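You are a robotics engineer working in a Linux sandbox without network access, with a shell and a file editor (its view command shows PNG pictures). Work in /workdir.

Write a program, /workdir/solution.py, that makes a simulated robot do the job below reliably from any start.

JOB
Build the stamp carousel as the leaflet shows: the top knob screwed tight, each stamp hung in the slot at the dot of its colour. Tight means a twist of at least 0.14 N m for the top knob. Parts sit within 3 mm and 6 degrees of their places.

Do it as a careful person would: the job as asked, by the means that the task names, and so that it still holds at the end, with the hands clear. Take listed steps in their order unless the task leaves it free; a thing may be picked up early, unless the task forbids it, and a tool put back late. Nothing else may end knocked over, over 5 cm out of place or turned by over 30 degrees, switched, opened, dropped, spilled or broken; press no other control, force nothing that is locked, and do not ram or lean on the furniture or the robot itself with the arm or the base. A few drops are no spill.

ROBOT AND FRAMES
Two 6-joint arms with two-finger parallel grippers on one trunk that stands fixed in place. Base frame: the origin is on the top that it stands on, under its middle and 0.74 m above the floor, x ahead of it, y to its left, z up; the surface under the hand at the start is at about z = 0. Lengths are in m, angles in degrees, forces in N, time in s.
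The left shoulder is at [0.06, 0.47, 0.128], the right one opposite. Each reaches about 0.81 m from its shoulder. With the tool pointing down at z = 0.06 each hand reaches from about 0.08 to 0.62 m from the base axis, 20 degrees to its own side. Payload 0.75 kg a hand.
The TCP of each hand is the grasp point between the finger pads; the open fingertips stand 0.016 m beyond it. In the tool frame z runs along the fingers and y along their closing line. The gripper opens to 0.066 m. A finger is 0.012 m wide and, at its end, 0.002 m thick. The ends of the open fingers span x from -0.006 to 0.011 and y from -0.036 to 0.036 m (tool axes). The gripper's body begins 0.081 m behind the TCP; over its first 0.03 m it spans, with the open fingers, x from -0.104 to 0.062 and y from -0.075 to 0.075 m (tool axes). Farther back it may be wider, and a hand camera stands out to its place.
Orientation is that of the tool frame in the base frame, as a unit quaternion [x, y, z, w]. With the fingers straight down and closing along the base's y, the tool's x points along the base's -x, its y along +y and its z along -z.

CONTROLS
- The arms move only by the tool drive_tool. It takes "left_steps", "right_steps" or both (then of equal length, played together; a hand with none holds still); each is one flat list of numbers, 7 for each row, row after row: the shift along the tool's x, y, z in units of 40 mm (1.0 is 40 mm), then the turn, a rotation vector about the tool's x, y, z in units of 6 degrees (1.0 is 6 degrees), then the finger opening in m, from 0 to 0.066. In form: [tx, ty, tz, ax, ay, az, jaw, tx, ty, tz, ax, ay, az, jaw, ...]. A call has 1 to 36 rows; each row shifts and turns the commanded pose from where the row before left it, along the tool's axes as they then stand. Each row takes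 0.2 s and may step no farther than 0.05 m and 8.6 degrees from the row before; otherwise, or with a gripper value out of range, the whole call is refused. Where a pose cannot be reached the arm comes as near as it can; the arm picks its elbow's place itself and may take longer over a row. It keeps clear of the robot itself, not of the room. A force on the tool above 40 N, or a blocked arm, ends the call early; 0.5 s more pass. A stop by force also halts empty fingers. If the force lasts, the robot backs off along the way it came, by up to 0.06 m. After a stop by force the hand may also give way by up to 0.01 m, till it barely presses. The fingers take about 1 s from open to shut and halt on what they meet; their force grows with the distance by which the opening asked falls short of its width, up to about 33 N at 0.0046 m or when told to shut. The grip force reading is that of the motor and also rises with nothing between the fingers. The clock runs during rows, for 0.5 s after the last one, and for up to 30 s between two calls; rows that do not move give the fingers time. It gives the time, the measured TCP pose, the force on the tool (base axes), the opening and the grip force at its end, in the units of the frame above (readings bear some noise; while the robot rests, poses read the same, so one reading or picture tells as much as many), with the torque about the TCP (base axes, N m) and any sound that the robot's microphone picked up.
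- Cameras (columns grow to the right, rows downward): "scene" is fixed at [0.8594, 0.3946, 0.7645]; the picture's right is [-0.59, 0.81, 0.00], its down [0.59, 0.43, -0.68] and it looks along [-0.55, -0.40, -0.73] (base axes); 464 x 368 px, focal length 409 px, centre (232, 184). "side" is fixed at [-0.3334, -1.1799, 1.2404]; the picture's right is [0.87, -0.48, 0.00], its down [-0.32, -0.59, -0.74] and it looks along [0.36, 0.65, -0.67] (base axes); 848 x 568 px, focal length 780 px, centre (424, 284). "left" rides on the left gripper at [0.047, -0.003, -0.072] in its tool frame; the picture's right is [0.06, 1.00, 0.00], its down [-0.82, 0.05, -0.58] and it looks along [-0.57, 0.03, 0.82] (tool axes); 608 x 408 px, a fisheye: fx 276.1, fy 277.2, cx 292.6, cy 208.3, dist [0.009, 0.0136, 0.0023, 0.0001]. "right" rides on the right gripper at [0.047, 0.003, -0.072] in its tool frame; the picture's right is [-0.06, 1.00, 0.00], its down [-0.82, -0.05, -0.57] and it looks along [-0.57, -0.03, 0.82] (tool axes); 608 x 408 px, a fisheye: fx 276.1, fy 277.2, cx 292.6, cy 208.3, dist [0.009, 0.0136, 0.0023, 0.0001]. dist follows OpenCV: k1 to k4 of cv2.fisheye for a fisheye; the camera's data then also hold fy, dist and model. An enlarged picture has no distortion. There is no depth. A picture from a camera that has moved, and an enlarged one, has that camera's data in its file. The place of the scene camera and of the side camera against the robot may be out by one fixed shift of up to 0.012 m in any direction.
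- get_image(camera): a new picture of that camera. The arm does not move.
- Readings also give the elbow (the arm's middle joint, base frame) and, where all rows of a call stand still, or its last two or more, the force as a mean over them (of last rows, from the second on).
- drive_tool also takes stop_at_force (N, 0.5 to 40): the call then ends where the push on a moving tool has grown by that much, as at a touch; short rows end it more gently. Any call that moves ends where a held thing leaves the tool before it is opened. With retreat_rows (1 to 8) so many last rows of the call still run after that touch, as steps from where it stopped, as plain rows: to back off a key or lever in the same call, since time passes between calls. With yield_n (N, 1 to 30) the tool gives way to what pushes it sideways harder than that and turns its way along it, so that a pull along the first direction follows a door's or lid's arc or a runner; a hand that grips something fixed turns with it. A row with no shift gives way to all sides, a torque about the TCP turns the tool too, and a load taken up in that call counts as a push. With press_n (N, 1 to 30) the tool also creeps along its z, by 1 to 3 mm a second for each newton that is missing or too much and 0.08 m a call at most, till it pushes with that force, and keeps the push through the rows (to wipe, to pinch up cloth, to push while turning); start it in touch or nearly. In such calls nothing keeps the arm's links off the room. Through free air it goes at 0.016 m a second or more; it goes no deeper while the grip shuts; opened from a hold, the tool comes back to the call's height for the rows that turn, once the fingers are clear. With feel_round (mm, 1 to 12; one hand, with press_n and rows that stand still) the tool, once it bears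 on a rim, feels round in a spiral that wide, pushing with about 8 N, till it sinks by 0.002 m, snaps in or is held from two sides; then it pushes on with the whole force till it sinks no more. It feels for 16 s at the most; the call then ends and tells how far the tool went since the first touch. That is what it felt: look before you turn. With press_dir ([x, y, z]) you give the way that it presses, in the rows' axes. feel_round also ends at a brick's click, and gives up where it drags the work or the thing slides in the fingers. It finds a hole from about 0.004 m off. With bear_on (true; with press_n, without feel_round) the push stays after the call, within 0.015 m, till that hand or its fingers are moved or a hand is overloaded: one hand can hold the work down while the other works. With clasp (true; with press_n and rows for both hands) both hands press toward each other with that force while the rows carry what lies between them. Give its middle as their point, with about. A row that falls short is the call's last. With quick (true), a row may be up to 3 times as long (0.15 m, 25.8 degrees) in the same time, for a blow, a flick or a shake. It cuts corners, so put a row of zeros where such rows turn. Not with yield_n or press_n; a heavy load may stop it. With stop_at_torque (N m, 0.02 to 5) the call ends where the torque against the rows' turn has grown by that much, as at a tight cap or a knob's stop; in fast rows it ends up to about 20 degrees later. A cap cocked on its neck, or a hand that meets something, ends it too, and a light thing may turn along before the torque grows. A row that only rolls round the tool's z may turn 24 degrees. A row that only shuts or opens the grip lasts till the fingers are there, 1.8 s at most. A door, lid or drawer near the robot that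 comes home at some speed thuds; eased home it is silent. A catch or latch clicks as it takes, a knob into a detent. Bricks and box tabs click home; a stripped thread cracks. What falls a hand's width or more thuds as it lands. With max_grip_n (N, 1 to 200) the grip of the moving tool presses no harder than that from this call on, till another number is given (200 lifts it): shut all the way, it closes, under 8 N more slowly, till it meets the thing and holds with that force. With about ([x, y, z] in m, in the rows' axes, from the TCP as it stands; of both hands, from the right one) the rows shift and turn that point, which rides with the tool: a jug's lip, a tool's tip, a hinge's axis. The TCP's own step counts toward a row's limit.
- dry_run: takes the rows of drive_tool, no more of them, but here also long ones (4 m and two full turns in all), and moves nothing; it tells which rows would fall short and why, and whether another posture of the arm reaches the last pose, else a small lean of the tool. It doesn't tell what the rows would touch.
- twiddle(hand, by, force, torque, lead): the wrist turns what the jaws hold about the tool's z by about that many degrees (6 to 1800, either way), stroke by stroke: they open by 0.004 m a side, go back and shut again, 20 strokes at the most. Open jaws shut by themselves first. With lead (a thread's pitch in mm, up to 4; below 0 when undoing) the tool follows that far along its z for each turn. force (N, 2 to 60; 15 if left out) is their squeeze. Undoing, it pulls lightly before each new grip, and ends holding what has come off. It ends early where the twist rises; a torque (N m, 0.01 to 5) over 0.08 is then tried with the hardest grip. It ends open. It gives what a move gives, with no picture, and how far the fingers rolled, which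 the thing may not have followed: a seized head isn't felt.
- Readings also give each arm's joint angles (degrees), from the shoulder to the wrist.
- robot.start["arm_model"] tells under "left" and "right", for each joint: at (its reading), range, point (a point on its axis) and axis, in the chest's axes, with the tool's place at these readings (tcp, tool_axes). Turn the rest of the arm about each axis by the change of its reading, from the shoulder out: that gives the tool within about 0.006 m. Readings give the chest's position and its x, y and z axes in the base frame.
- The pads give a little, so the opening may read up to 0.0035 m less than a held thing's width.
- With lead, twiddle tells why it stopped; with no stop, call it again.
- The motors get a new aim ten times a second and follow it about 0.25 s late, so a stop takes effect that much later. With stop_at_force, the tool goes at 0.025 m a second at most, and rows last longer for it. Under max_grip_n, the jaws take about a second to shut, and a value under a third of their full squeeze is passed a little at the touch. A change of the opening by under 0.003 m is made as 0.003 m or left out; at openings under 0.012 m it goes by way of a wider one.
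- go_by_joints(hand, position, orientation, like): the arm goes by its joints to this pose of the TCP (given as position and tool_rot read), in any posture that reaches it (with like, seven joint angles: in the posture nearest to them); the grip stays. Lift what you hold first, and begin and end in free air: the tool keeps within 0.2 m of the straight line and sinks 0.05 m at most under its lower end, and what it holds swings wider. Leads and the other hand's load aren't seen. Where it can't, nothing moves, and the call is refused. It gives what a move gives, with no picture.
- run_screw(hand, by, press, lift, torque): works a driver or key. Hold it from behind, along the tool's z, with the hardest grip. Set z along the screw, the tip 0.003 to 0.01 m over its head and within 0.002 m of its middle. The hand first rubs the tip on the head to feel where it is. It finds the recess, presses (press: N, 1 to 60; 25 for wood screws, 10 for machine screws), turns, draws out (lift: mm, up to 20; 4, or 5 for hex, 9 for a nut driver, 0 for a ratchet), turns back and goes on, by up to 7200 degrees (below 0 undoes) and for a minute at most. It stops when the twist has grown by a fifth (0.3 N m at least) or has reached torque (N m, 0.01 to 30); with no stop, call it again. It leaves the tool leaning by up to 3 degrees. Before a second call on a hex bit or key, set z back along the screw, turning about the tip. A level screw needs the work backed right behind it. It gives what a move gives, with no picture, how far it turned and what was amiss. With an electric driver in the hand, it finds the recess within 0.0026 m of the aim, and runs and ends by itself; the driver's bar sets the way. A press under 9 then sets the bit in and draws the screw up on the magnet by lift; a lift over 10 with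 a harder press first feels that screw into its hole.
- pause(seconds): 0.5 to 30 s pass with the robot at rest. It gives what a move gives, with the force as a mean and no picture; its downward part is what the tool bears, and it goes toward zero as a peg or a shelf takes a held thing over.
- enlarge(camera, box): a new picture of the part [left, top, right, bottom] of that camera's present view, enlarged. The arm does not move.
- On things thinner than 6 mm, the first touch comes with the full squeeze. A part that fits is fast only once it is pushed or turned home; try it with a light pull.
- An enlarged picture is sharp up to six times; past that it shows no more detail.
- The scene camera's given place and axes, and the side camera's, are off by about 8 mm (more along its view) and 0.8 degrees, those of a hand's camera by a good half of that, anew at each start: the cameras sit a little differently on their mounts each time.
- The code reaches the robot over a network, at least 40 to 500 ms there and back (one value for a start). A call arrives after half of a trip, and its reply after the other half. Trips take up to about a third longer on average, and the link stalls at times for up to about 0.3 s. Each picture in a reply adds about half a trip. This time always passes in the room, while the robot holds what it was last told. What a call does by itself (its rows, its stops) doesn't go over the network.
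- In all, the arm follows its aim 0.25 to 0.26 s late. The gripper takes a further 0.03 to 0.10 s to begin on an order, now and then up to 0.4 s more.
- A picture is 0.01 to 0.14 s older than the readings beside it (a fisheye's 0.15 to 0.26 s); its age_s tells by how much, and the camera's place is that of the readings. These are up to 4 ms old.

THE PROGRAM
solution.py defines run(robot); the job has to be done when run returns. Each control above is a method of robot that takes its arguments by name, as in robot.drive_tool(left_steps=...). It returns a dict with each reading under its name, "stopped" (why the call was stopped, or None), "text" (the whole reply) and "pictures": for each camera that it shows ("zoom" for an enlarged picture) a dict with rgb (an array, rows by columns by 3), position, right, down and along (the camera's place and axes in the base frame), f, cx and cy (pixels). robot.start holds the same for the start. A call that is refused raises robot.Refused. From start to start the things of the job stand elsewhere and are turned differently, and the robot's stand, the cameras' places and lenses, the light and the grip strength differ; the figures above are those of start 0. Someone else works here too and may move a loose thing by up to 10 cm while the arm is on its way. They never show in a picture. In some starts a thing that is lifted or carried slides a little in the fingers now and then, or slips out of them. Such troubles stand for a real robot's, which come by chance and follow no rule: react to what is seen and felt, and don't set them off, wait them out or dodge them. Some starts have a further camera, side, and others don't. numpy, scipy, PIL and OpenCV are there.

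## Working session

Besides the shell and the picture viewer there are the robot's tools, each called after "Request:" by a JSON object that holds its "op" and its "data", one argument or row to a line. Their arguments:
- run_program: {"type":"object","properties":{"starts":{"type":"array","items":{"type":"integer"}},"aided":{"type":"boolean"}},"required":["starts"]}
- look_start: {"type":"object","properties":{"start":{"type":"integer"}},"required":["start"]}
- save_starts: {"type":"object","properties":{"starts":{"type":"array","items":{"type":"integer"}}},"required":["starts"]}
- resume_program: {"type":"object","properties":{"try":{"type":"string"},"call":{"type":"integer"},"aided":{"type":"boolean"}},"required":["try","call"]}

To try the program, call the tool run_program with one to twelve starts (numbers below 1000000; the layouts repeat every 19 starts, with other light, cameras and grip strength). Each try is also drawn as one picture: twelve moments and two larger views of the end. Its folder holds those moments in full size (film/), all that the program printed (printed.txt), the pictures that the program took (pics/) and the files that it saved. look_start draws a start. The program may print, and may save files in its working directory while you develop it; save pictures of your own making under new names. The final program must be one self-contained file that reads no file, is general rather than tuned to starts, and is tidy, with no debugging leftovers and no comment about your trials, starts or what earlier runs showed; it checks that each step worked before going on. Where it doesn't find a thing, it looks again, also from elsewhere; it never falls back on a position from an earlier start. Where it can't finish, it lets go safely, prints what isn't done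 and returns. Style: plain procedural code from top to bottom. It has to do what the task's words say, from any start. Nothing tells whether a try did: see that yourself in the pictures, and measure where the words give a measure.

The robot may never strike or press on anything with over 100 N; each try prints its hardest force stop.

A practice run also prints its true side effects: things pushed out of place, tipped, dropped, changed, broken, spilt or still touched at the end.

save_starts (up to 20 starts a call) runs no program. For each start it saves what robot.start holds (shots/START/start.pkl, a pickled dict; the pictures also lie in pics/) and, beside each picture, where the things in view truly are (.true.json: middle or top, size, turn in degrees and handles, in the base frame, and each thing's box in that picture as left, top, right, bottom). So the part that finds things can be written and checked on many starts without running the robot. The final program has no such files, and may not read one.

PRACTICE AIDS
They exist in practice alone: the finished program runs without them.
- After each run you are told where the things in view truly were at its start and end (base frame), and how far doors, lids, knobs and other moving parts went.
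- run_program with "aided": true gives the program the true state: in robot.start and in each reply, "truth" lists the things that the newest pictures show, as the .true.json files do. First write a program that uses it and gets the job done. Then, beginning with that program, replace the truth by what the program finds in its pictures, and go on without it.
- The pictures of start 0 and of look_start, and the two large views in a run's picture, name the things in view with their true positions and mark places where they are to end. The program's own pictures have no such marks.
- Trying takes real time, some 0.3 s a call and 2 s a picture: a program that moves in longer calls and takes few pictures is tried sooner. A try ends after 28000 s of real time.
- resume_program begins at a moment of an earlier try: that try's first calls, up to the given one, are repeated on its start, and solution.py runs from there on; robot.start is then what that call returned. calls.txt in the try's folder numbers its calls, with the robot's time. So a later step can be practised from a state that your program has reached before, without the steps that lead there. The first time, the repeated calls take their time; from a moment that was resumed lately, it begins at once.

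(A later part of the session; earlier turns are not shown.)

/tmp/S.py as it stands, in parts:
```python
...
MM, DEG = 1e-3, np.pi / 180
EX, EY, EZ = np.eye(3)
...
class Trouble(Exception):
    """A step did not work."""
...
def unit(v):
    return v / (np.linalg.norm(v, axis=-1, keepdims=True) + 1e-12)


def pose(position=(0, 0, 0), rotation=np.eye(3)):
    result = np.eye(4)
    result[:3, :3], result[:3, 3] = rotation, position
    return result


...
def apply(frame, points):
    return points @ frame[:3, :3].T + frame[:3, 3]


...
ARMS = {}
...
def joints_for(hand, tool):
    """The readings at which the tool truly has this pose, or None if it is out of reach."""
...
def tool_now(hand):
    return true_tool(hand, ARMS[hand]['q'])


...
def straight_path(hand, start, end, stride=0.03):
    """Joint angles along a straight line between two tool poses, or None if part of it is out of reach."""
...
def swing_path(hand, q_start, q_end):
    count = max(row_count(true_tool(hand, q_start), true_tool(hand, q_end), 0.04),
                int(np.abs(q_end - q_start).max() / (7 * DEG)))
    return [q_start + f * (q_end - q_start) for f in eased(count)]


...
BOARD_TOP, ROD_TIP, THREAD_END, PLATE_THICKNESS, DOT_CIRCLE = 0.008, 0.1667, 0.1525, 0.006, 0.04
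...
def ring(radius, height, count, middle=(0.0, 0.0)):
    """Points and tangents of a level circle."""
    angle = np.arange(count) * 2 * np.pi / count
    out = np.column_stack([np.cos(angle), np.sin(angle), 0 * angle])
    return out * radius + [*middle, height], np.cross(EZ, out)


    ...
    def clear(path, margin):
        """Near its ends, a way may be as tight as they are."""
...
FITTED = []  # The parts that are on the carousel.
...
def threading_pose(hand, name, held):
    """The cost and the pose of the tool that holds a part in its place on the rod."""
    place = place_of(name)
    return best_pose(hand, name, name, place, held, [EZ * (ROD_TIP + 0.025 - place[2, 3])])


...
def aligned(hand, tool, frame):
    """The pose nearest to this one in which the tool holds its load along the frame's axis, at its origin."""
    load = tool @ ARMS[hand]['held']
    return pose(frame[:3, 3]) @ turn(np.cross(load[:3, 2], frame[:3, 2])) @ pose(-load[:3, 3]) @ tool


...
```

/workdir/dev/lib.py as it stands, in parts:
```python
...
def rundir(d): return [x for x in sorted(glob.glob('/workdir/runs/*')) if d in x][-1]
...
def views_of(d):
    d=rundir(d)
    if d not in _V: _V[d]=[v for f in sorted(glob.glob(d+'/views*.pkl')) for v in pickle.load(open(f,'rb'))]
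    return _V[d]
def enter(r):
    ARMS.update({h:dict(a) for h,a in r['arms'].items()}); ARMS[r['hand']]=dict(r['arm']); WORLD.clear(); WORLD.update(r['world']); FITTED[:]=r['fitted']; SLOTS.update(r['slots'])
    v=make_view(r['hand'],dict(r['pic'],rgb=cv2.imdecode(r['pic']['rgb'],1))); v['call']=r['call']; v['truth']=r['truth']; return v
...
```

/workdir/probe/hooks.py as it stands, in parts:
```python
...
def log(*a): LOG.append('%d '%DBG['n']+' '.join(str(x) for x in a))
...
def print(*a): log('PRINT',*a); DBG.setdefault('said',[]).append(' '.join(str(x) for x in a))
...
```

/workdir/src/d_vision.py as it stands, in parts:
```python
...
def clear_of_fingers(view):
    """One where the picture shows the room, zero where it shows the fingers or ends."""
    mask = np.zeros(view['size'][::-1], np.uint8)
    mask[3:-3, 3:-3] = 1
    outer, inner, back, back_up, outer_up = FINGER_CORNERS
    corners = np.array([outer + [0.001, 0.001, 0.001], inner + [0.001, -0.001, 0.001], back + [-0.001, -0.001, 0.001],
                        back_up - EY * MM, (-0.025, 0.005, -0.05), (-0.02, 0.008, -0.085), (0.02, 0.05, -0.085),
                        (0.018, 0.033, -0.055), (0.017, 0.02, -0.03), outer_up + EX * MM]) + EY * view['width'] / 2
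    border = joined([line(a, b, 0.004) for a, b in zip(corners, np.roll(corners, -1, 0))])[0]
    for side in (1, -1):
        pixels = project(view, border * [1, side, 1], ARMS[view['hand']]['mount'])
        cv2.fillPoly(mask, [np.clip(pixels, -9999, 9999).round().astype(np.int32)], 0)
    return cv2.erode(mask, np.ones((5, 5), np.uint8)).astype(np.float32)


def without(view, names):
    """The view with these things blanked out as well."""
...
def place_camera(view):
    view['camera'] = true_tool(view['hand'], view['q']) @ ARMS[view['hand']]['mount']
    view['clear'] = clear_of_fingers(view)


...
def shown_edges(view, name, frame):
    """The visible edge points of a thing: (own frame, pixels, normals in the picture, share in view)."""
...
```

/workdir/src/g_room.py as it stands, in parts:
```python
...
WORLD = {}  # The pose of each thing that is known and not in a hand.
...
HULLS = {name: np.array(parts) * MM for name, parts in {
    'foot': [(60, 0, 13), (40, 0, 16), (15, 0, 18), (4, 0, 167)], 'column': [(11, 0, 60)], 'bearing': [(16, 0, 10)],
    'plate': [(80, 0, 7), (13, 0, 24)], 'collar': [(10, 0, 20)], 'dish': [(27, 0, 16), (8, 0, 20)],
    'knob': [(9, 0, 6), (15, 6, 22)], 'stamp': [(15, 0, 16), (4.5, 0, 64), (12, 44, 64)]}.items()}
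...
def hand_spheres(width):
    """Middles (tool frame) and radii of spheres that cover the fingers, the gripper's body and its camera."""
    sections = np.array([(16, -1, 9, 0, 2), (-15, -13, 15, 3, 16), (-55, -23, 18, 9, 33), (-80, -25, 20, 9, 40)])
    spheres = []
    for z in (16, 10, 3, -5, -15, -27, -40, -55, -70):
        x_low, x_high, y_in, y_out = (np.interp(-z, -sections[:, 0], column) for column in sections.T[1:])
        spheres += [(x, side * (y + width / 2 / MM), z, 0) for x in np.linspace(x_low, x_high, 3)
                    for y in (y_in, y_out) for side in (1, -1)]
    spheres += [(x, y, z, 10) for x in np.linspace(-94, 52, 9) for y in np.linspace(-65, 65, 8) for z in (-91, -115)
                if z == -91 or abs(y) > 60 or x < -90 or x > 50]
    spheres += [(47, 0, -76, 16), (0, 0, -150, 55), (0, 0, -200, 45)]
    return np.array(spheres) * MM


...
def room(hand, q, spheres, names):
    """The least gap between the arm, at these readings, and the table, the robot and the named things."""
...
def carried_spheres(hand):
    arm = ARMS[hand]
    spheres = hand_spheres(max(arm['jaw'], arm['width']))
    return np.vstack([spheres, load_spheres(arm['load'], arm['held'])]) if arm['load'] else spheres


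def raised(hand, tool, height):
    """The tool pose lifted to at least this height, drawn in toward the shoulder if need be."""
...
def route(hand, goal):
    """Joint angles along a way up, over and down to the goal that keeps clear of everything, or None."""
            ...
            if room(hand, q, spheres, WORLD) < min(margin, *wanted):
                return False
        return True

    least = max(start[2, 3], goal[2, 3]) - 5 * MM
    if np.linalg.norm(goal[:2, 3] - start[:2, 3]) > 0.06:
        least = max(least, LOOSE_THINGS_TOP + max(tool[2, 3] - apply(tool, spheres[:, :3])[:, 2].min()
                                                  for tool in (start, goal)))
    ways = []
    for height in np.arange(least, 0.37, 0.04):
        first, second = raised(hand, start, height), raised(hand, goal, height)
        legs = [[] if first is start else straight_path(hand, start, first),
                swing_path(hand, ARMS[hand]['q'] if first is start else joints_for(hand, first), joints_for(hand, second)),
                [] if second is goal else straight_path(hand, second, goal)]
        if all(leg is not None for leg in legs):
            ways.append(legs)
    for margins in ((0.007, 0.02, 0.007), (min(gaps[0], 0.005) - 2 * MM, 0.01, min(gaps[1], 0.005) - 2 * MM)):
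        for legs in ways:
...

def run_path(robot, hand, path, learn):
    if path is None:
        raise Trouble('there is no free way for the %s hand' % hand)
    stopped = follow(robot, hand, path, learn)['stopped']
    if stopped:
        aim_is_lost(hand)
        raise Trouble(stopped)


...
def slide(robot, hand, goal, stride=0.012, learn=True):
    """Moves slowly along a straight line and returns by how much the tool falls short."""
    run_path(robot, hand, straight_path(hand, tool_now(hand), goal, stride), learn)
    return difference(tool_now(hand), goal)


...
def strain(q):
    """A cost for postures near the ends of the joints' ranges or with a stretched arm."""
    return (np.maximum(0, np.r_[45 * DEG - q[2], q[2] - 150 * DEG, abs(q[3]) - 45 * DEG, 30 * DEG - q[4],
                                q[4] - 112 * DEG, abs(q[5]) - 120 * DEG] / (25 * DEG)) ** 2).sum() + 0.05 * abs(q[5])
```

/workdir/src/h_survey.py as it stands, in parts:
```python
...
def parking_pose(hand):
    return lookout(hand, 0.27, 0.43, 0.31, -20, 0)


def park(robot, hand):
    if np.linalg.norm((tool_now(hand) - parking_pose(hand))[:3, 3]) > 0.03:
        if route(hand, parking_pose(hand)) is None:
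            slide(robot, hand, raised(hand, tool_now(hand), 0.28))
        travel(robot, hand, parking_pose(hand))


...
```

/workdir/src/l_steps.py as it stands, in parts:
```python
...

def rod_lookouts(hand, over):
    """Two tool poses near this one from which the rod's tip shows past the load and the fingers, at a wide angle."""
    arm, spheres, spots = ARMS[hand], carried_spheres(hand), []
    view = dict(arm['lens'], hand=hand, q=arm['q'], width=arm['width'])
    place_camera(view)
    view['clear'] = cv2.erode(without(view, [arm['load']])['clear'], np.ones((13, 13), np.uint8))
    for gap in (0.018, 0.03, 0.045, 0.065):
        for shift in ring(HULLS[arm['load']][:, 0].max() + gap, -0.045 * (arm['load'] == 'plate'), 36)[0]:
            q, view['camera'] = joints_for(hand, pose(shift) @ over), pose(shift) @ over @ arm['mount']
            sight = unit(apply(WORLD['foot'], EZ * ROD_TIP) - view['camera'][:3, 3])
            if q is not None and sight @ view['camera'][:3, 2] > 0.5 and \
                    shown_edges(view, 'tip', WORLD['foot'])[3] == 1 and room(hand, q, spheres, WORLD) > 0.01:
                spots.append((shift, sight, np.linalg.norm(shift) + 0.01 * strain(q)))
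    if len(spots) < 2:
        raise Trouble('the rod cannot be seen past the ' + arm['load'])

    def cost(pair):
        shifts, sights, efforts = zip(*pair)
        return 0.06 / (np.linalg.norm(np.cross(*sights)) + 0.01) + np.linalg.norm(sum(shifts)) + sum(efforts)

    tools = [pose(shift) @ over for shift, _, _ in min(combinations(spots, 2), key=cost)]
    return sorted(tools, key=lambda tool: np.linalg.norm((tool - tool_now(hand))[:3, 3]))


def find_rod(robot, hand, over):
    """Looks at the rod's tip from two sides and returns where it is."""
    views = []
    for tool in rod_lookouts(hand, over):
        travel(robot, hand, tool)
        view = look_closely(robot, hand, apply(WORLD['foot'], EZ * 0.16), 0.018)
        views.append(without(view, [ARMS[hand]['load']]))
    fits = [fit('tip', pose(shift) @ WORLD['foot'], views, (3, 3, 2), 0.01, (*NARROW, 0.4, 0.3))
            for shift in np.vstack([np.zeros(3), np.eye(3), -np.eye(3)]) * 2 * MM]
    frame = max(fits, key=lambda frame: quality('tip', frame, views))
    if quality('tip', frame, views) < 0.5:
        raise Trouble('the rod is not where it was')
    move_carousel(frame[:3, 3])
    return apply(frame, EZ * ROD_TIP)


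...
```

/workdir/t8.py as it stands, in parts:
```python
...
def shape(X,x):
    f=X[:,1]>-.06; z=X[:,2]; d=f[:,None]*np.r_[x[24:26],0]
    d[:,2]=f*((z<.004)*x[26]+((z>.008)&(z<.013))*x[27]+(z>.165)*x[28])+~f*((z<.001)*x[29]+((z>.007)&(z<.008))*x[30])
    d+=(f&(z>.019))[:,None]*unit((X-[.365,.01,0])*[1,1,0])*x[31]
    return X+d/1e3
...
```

View /workdir/runs/037_start194/film.png

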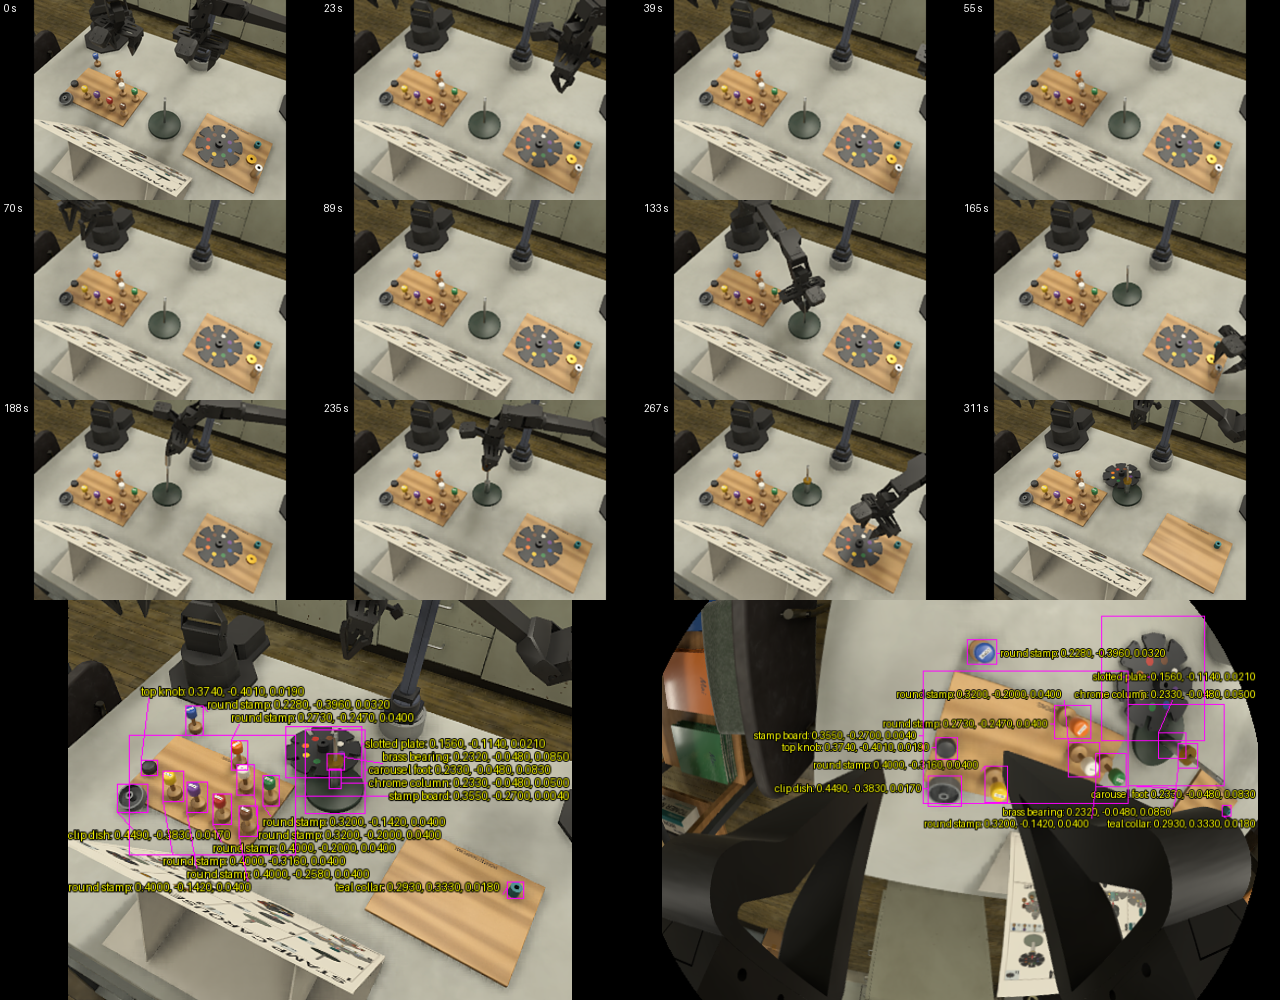

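```bash
cd /workdir && cat > e.py <<'E'
from dev.ed import *
sub('d_vision.py',"(0.018, 0.033, -0.055), (0.017, 0.02, -0.03), outer_up + EX * MM])","(0.026, 0.031, -0.051), (0.026, 0.027, -0.043), (0.026, 0.012, -0.043), outer_up + EX * MM])")
cut('g_room.py',"    sections = np.array([(16,","        x_low,",'''    sections = np.array([(16, -1, 9, 0, 2), (-15, -13, 15, 3, 16), (-35, -18, 17, 6, 25), (-45, -21, 28, 8, 29),
                         (-58, -23, 30, 9, 34), (-80, -25, 20, 9, 40)])
    spheres = []
    for z in (16, 10, 3, -5, -15, -25, -35, -45, -58, -70):
''')
cut('g_room.py',"    ways = []\n    for height in np.arange(least","def run_path",'''    corners = [(raised(hand, start, height), raised(hand, goal, height)) for height in np.arange(least, 0.37, 0.04)]
    detours = [pair for first, second in corners for aside in map(pose, ring(0.07, 0, 6)[0])
               for pair in ((aside @ first, second), (first, aside @ second))]
    roomy, tight = (0.007, 0.02, 0.007), (min(gaps[0], 0.005) - 2 * MM, 0.01, min(gaps[1], 0.005) - 2 * MM)
    for ways, margins in ((corners, roomy), (corners, tight), (detours, tight)):
        for first, second in ways:
            up = [] if first is start else straight_path(hand, start, first)
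            down = [] if second is goal else straight_path(hand, second, goal)
            if up is not None and down is not None and joints_for(hand, second) is not None:
                over = swing_path(hand, up[-1] if up else ARMS[hand]['q'], joints_for(hand, second))
                if all(map(clear, (up, over, down), margins)):
                    return up + over + down
    return None


''')
sub('h_survey.py',"""        if route(hand, parking_pose(hand)) is None:
            slide(robot, hand, raised(hand, tool_now(hand), 0.28))
""","""        if route(hand, parking_pose(hand)) is None:
            slide(robot, hand, pose(EZ * 0.03) @ tool_now(hand))
""")
cut('l_steps.py','def rod_lookouts','def find_rod','''def rod_lookouts(hand, over):
    """Two tool poses near this one from which the rod's tip shows past the load and the fingers, at a wide angle."""
    arm, spheres, spots = ARMS[hand], carried_spheres(hand), []
    around = [name for name in WORLD if name != 'foot' and name not in FITTED]
    view = dict(arm['lens'], hand=hand, q=arm['q'], width=arm['width'])
    place_camera(view)
    view['clear'] = cv2.erode(without(view, [arm['load']])['clear'], np.ones((17, 17), np.uint8))
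    for gap in (0.018, 0.03, 0.045, 0.065):
        for shift in ring(HULLS[arm['load']][:, 0].max() + gap, -0.045 * (arm['load'] == 'plate'), 48)[0]:
            q, view['camera'] = joints_for(hand, pose(shift) @ over), pose(shift) @ over @ arm['mount']
            sight = unit(apply(WORLD['foot'], EZ * ROD_TIP) - view['camera'][:3, 3])
            if q is not None and sight @ view['camera'][:3, 2] > 0.55 and \\
                    shown_edges(view, 'tip', WORLD['foot'])[3] == 1 and room(hand, q, spheres, WORLD) > 0.01:
                cramped = max(0, 1 - room(hand, q, spheres, around) / 0.05)
                spots.append((shift, sight, np.linalg.norm(shift) + 0.03 * strain(q) + 0.2 * cramped))
    if len(spots) < 2:
        raise Trouble('the rod cannot be seen past the ' + arm['load'])

    def cost(pair):
        shifts, sights, efforts = zip(*pair)
        return 0.06 / (np.linalg.norm(np.cross(*sights)) + 0.01) + 0.4 * np.linalg.norm(sum(shifts)) + sum(efforts)

    tools = [pose(shift) @ over for shift, _, _ in min(combinations(spots, 2), key=cost)]
    return sorted(tools, key=lambda tool: np.linalg.norm((tool - tool_now(hand))[:3, 3]))


''')
E
python e.py; cat t70.py
```

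```text
"""rod lookouts and rod fits for all logged rod looks"""
from dev.lib import *
import dev.lib as LB
for d in sys.argv[1:]:
    L=open(rundir(d)+'/log.txt').read().split('\n'); R={r['call']:r for r in views_of(d)}
    for l in L:
        if '  rod ' in l or 'rod is not' in l:
            c=int(l.split()[0]); vs=[]
            for k in (c-2,c):
                v=enter(R[k]); h=v['hand']; a=ARMS[h]; vs.append(without(v,[a['load']]))
            over=aligned(h,threading_pose(h,a['load'],a['held'])[1],pose(apply(WORLD['foot'],EZ*(ROD_TIP+.02)))); t0=time.time()
            T=rod_lookouts(h,over); tip=apply(WORLD['foot'],EZ*ROD_TIP); s=[unit(tip-(t@a['mount'])[:3,3]) for t in T]
            fits=[fit('tip',pose(sh)@WORLD['foot'],vs,(3,3,2),.01,(*NARROW,.4,.3)) for sh in np.vstack([np.zeros(3),np.eye(3),-np.eye(3)])*2*MM]; q=[quality('tip',f,vs) for f in fits]; b=int(np.argmax(q))
            print(d[9:],c,a['load'],*[((t-over)[:3,3]@over[:3,:2]/MM).round() for t in T],'%.0f'%(np.arccos(s[0]@s[1])/DEG),'q %.2f %.2f'%(q[0],q[b]),((fits[b]-fits[0])[:3,3]/MM).round(1) if q[b]>q[0]+.03 else '')
    LB._V.clear()
```

```bash
cd /workdir && cat > t70.py <<'E'
"""rod lookouts for all logged rod looks: where the tip shows, and whether the ways exist"""
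from dev.lib import *
import dev.lib as LB
ims=[]
for d in sys.argv[1:]:
    L=open(rundir(d)+'/log.txt').read().split('\n'); R={r['call']:r for r in views_of(d)}; seen=set(); out=[]
    for l in L:
        if '  rod ' in l or 'rod is not' in l:
            c=int(l.split()[0]); k=max(k for k in R if k<c-2 and R[k]['arm']['load']); v=enter(R[k]); h=v['hand']; a=ARMS[h]
            if a['load'] in seen: continue
            seen.add(a['load'])
            tool=threading_pose(h,a['load'],a['held'])[1]; tip=apply(WORLD['foot'],EZ*ROD_TIP)
            over=aligned(h,tool,pose(tip+EZ*.02)); t0=time.time()
            T=rod_lookouts(h,over); s=[unit(tip-(t@a['mount'])[:3,3]) for t in T]; ok=''
            for t in T+[pose(EZ*.016)@aligned(h,tool,pose(tip))]:
                p=route(h,t); ok+='.' if p else 'X'; a['q']=joints_for(h,t)+np.random.normal(size=6)*.25*DEG
            out.append(a['load'][:4]+''.join('(%d,%d)'%tuple((t-over)[:3,3]@over[:3,:2]/MM) for t in T)+'%.0f'%(np.arccos(s[0]@s[1])/DEG)+ok.strip('.'))
            if a['load']=='plate':
                im=np.clip((v['rgb']/255.)**.6*255,0,255).astype(np.uint8)
                for t in T:
                    for u in shown_edges(dict(v,camera=t@a['mount']),'tip',WORLD['foot'])[1]: cv2.circle(im,tuple(map(int,u)),1,(255,0,255),-1)
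                cv2.drawContours(im,cv2.findContours((v['clear']>.5).astype(np.uint8),cv2.RETR_LIST,cv2.CHAIN_APPROX_NONE)[0],-1,(0,255,0),1); ims.append(cv2.resize(im,(380,255),interpolation=cv2.INTER_AREA))
    print(d[9:],*out,flush=True)
    LB._V.clear()
ims+=[ims[0]*0]*(-len(ims)%4)
cv2.imwrite('/tmp/a.png',np.vstack([np.hstack(ims[k:k+4]) for k in range(0,len(ims),4)])[...,::-1])
E
time python t70.py 036_start80 036_start87 $(cd runs; ls -d 037*)
```

```text
80 colu(0,55)(13,-24)31 bear(0,33)(-16,-29)34 plat(103,23)(-15,-93)73
87 colu(41,-4)(-56,6)43 bear(3,45)(-22,-25)38 plat(10,98)(105,-11)58 coll(11,38)(-24,-30)38 dish(-6,-44)(-16,41)43 knob(-2,-44)(-10,31)37
191 colu(-10,39)(13,-24)25 bear(3,33)(-25,-21)30 plat(105,-9)(8,98)55 coll(3,39)(-5,-27)30 dish(-7,-44)(-26,36)41 knob(-1,-44)(-11,30)36
194 colu(-8,39)(12,-25)25 bear(5,45)(-16,-29)37 plat(106,-4)(-8,95)61
195 colu(-4,40)(0,-28)28 bear(2,33)(-2,-33)35 plat(104,-20)(-6,96)68 coll(13,37)(-13,-37)39 dish(-3,-44)(-7,44)43 knob(-3,-44)(-2,44)42
199 colu(-9,39)(3,-28)27 bear(1,33)(-10,-32)33 plat(106,-1)(1,97)56 coll(12,37)(-12,-37)37 dish(-7,-44)(-10,43)43 knob(-4,-44)(-1,44)42
200 colu(11,39)(-13,-24)26 bear(0,45)(-29,-17)34 plat(97,-7)(-17,96)66 coll(5,39)(-22,-16)30 dish(91,7)(-19,-40)45 knob(-2,-44)(-29,14)32
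202 colu(-5,40)(0,-28)27 bear(2,33)(-2,-33)33 plat(105,-12)(-1,97)62 coll(11,38)(-11,-38)38 dish(-10,-43)(-23,38)43 knob(-7,-44)(-10,43)45
204 colu(13,38)(-15,-23)26 bear(2,33)(-10,-32)33 plat(-4,96)(105,-9)61
205 colu(8,39)(-12,-25)26 bear(4,33)(-16,-29)33 plat(106,-2)(-10,95)62 coll(13,37)(-22,-32)37 dish(-7,-44)(-16,42)40 knob(-3,-44)(-5,32)35
207 colu(0,40)(0,-40)30 bear(5,45)(-5,-45)42 plat(105,13)(-24,-90)67 coll(4,39)(-4,-39)36 dish(-10,-43)(-18,41)42 knob(-5,-44)(-6,44)43
208 colu(11,39)(-13,-24)26 bear(4,33)(-12,-31)33 plat(105,-12)(-13,94)66
real	0m24.513s
user	0m23.756s
sys	0m0.377s
```

View /tmp/a.png

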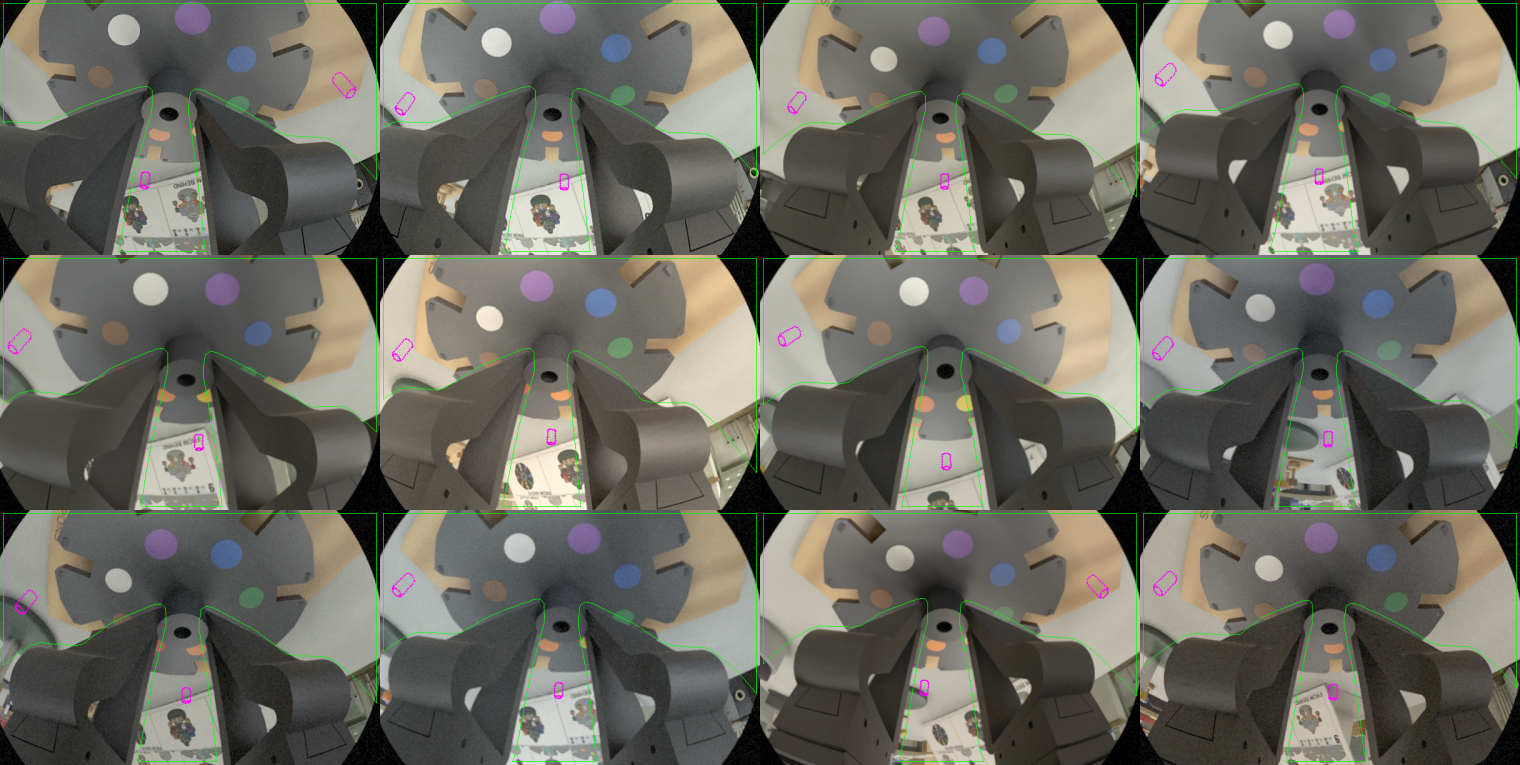

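```bash
cd /workdir && for d in runs/037*; do echo $d $(grep PACE $d/log.txt) $(awk '/noted red/{p=1} p&&/noted/{gsub(/[][]/,""); print substr($3,1,2) substr($4,1,1) $5","$6}' $d/log.txt); done; grep -B12 -A14 "PRINT Trying" runs/037_start191/log.txt | cut -c1-160
```

```text
runs/037_start191 0 PACE 7.0 reT-1.9,-0.9 brT-1.5,-1.5 whF1.6,-1.2 grT0.1,0.5 yeT-1.5,0.7 orT-1.7,1.5 reT-1.8,-0.9 puF2.5,-1.4 blF1.5,-1.2 whT-0.4,0.4 puT-0.3,0.2 blT-0.7,-0.1 brT-1.6,-0.9 whT-0.3,0.2 puT-0.2,0.4 blT-0.5,-0.1 grT0.1,0.6 reT-1.4,-0.0 yeT-1.5,0.9 orT-1.8,1.5
runs/037_start194 0 PACE 7.0
runs/037_start195 0 PACE 1.2 reT-1.2,-0.2 brT1.0,-1.5 whT0.5,-1.0 grT0.3,-0.1 yeT-0.4,-0.4 orT-0.8,0.5 reT-1.0,-0.1 puF2.0,-1.5 blF1.5,-1.4 puT0.7,-1.0 blT-0.1,0.7 brT1.0,-0.9 whT0.7,-1.2 puT0.9,-0.5 blT-0.2,0.9 grT0.2,-0.2 reT-0.7,0.6 yeT-0.4,-0.2 orT-0.8,0.7
runs/037_start199 0 PACE 1.2 reT-1.2,0.1 brT-0.6,-1.5 whF2.1,-1.4 grT0.1,-0.1 yeT-0.7,0.9 orT-1.3,1.0 reT-1.2,0.2 puF2.1,-1.3 blT0.9,-1.4 whT-0.6,0.6 puT-0.7,0.7 brT-0.7,-0.8 whT-0.5,0.6 puT-0.7,0.9 blT0.8,-1.2 grT0.2,-0.6 reT-0.9,0.8 yeT-0.7,1.0 orT-1.3,1.1
runs/037_start200 0 PACE 1.2 reT-1.3,0.9 brT-0.0,-1.5 whF2.6,-1.6 grT0.9,0.2 yeT-0.2,0.4 orT-0.6,0.0 reT-1.3,0.9 puF2.0,-1.5 blF2.4,-1.5 whT-0.5,0.4 puT0.7,-0.1 blT0.9,-1.0 brT0.0,-0.8 whT-0.2,0.6 puT-0.0,0.1 blT0.9,-0.9 grT0.6,-0.1 reT-1.0,1.5 yeT-0.2,0.7 orT-0.7,0.3
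runs/037_start202 0 PACE 7.0 reT-0.8,-0.4 brT-0.3,-1.5 whF2.5,-1.5 grT-0.7,0.6 yeT-0.0,-0.1 orT-1.4,-0.1 reT-0.7,-0.5 puT0.6,-1.5 blT0.1,-1.6 whT-1.2,-0.9 brT-0.4,-0.9 whT-0.9,-1.1 puT0.7,-1.2 blT0.1,-1.5 grT-0.9,0.6 reT-0.5,-0.1 yeT-0.1,0.2 orT-1.4,0.1
runs/037_start204 0 PACE 1.2
runs/037_start205 0 PACE 1.2 reT-1.1,-0.6 brT-0.5,-1.3 whF1.7,-1.2 grT0.6,-0.5 yeT-1.4,0.7 orT-0.7,-0.2 reT-1.0,-0.6 puT1.2,-1.3 blT1.1,-1.3 whT-0.8,0.5 brT-0.4,-1.1 whT-0.6,0.0 puT1.1,-1.3 blT1.1,-1.1 grT0.3,-0.1 reT-1.1,-0.3 yeT-1.4,1.0 orT-0.8,0.1
runs/037_start207 0 PACE 7.0 reT-1.1,-0.1 brT-1.1,-1.5 whF2.5,-0.9 grT-0.6,0.5 yeT-1.5,-0.1 orT-1.6,-0.0 reT-1.4,0.0 puF2.7,-1.4 blF2.0,-1.6 whT-1.0,0.6 puT0.2,-0.1 blT-0.5,0.4 brT-1.2,-1.2 whT-0.8,0.7 puT0.3,0.3 blT-0.4,0.4 grT-0.5,0.7 reT-1.3,0.4 yeT-1.5,0.1 orT-1.5,0.2
runs/037_start208 0 PACE 1.2
50   slide l [227 -24 161] short [-0.1 -0.9 2.9][-0.3 0.0 -0.0] [-4 9 -4] w43.7 g0
51   carousel [0.2 -1.3 -0.7] tilt[0.1 0.1] yaw -0.0 sup 0.82
51  carry column ('left', 'column') lean -28 from [282 320 38] [0.00 0.00 1.00] rest None
53 TEXT 3.37 times; it has an f, cx and cy of its own
53   refine column q 1.01 [0.5 -0.3 0.0] [-0.0 0.0 -0.0]
54   slide l [272 327 95] short [0.2 0.6 0.4][0.0 -0.1 -0.0] [0 -1 4] w37.5 g0
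55   refine column q 0.96 [0.4 -0.4 0.0] [-0.0 0.0 0.0]
56   slide l [279 322 81] short [0.3 -0.4 0.4][0.2 -0.2 0.0] [0 -0 4] w37.5 g0
57   slide l [282 320 74] short [0.3 -1.2 -0.5][-0.1 0.0 0.4] [-0 -1 3] w37.5 g0
58   jaw 0 [0 -0 3] w19.9 g31
59 STOPPED drive_tool stopped in row 6 (left hand): the held thing left the tool; the commanded pose is now the measured one
59 TEXT stopped in row 6 (left hand): the held thing left the tool; the commanded pose is now the measured one
59 PRINT Trying again: stopped in row 6 (left hand): the held thing left the tool; the commanded pose is now the measured one
60   jaw 38 [1 -2 3] w38.1 g0
61   slide l [282 320 131] short [-3.8 0.1 -4.5][0.4 1.2 -0.9] [1 -0 -6] w38.1 g0
76   carousel [-0.2 -0.3 0.1] tilt[0.1 0.1] yaw -0.0 sup 0.78
76   noted column False None sup -0.18
76   refine column q 0.15 [-0.7 2.2 4.0] [-0.0 0.0 0.0]
76   review True missing []
76  carry column ('left', 'column') lean -28 from [281 320 38] [-0.00 -0.00 1.00] rest None
78   refine column q 1.09 [0.5 -0.3 0.1] [-0.0 0.0 0.0]
79   slide l [271 327 95] short [-0.0 -0.7 1.7][0.1 -0.0 0.1] [-1 0 4] w38.1 g0
80   refine column q 1.03 [0.3 -0.1 -0.1] [0.0 -0.0 -0.0]
81   slide l [278 323 81] short [-0.6 1.2 0.8][0.1 -0.1 0.3] [-0 1 4] w38.1 g0
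82   slide l [281 320 74] short [-0.8 1.0 -0.9][-0.1 0.2 -0.1] [0 1 3] w38.1 g0
83   jaw 0 [0 0 4] w19.9 g31
84   slide l [282 319 99] short [0.4 0.1 -1.6][0.1 0.1 -0.4] [2 -0 -6] w19.9 g30
```

```bash
cd /workdir && ls start0/pics; find runs -name "*.png" -path "*pics*" | head -30; ls *.png dev/*.png 2>/dev/null | head -40; python - <<'E'
import json,glob
f=sorted(glob.glob('/workdir/shots/*/pics/*scene*.true.json')+glob.glob('/workdir/shots/*/*scene*.true.json'))
print(len(f)); 
if f: print(open(f[0]).read()[:900])
E
```

```text
000_left.json
000_left.png
000_right.json
000_right.png
000_scene.json
000_scene.png
000_side.json
000_side.png
runs/002_start2/pics/004_zoom.png
runs/002_start2/pics/005_zoom.png
runs/002_start2/pics/003_zoom.png
39
{"time_s": 0.0, "things": [{"name": "carousel foot", "centre": [0.365, -0.04, 0.083], "size": [0.12, 0.12, 0.166], "yaw": -90.0, "tilt": 0, "foot_top_z": [0.0, 0.167], "box": [182, 148, 231, 218]}, {"name": "chrome column", "centre": [0.417, 0.337, 0.038], "size": [0.021, 0.02, 0.06], "yaw": -154.0, "tilt": 0, "foot_top_z": [0.008, 0.068], "box": [330, 277, 348, 302]}, {"name": "brass bearing", "centre": [0.461, 0.354, 0.005], "size": [0.03, 0.029, 0.01], "yaw": -52.0, "tilt": 0, "foot_top_z": [0.0, 0.01], "box": [325, 310, 342, 328]}, {"name": "slotted plate", "centre": [0.325, 0.228, 0.02], "size": [0.16, 0.16, 0.024], "yaw": -94.0, "tilt": 0, "foot_top_z": [0.008, 0.032], "box": [275, 210, 347, 271]}, {"name": "teal collar", "centre": [0.266, 0.345, 0.018], "size": [0.019, 0.018, 0.02], "yaw": -94.0, "tilt": 0, "foot_top_z": [0.008, 0.028], "box": [365, 239, 377, 252]}, {"name": "clip
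```

```bash
cd /workdir && python - <<'E'
import cv2,numpy as np
ims=[cv2.imread(f'runs/002_start2/pics/00{k}_zoom.png') for k in (3,4,5)]
print([i.shape for i in ims])
cv2.imwrite('/tmp/a.png',np.hstack([cv2.resize(i,(i.shape[1]*500//i.shape[0],500)) for i in ims]))
E
```

```text
[(568, 848, 3), (568, 848, 3), (568, 848, 3)]
```

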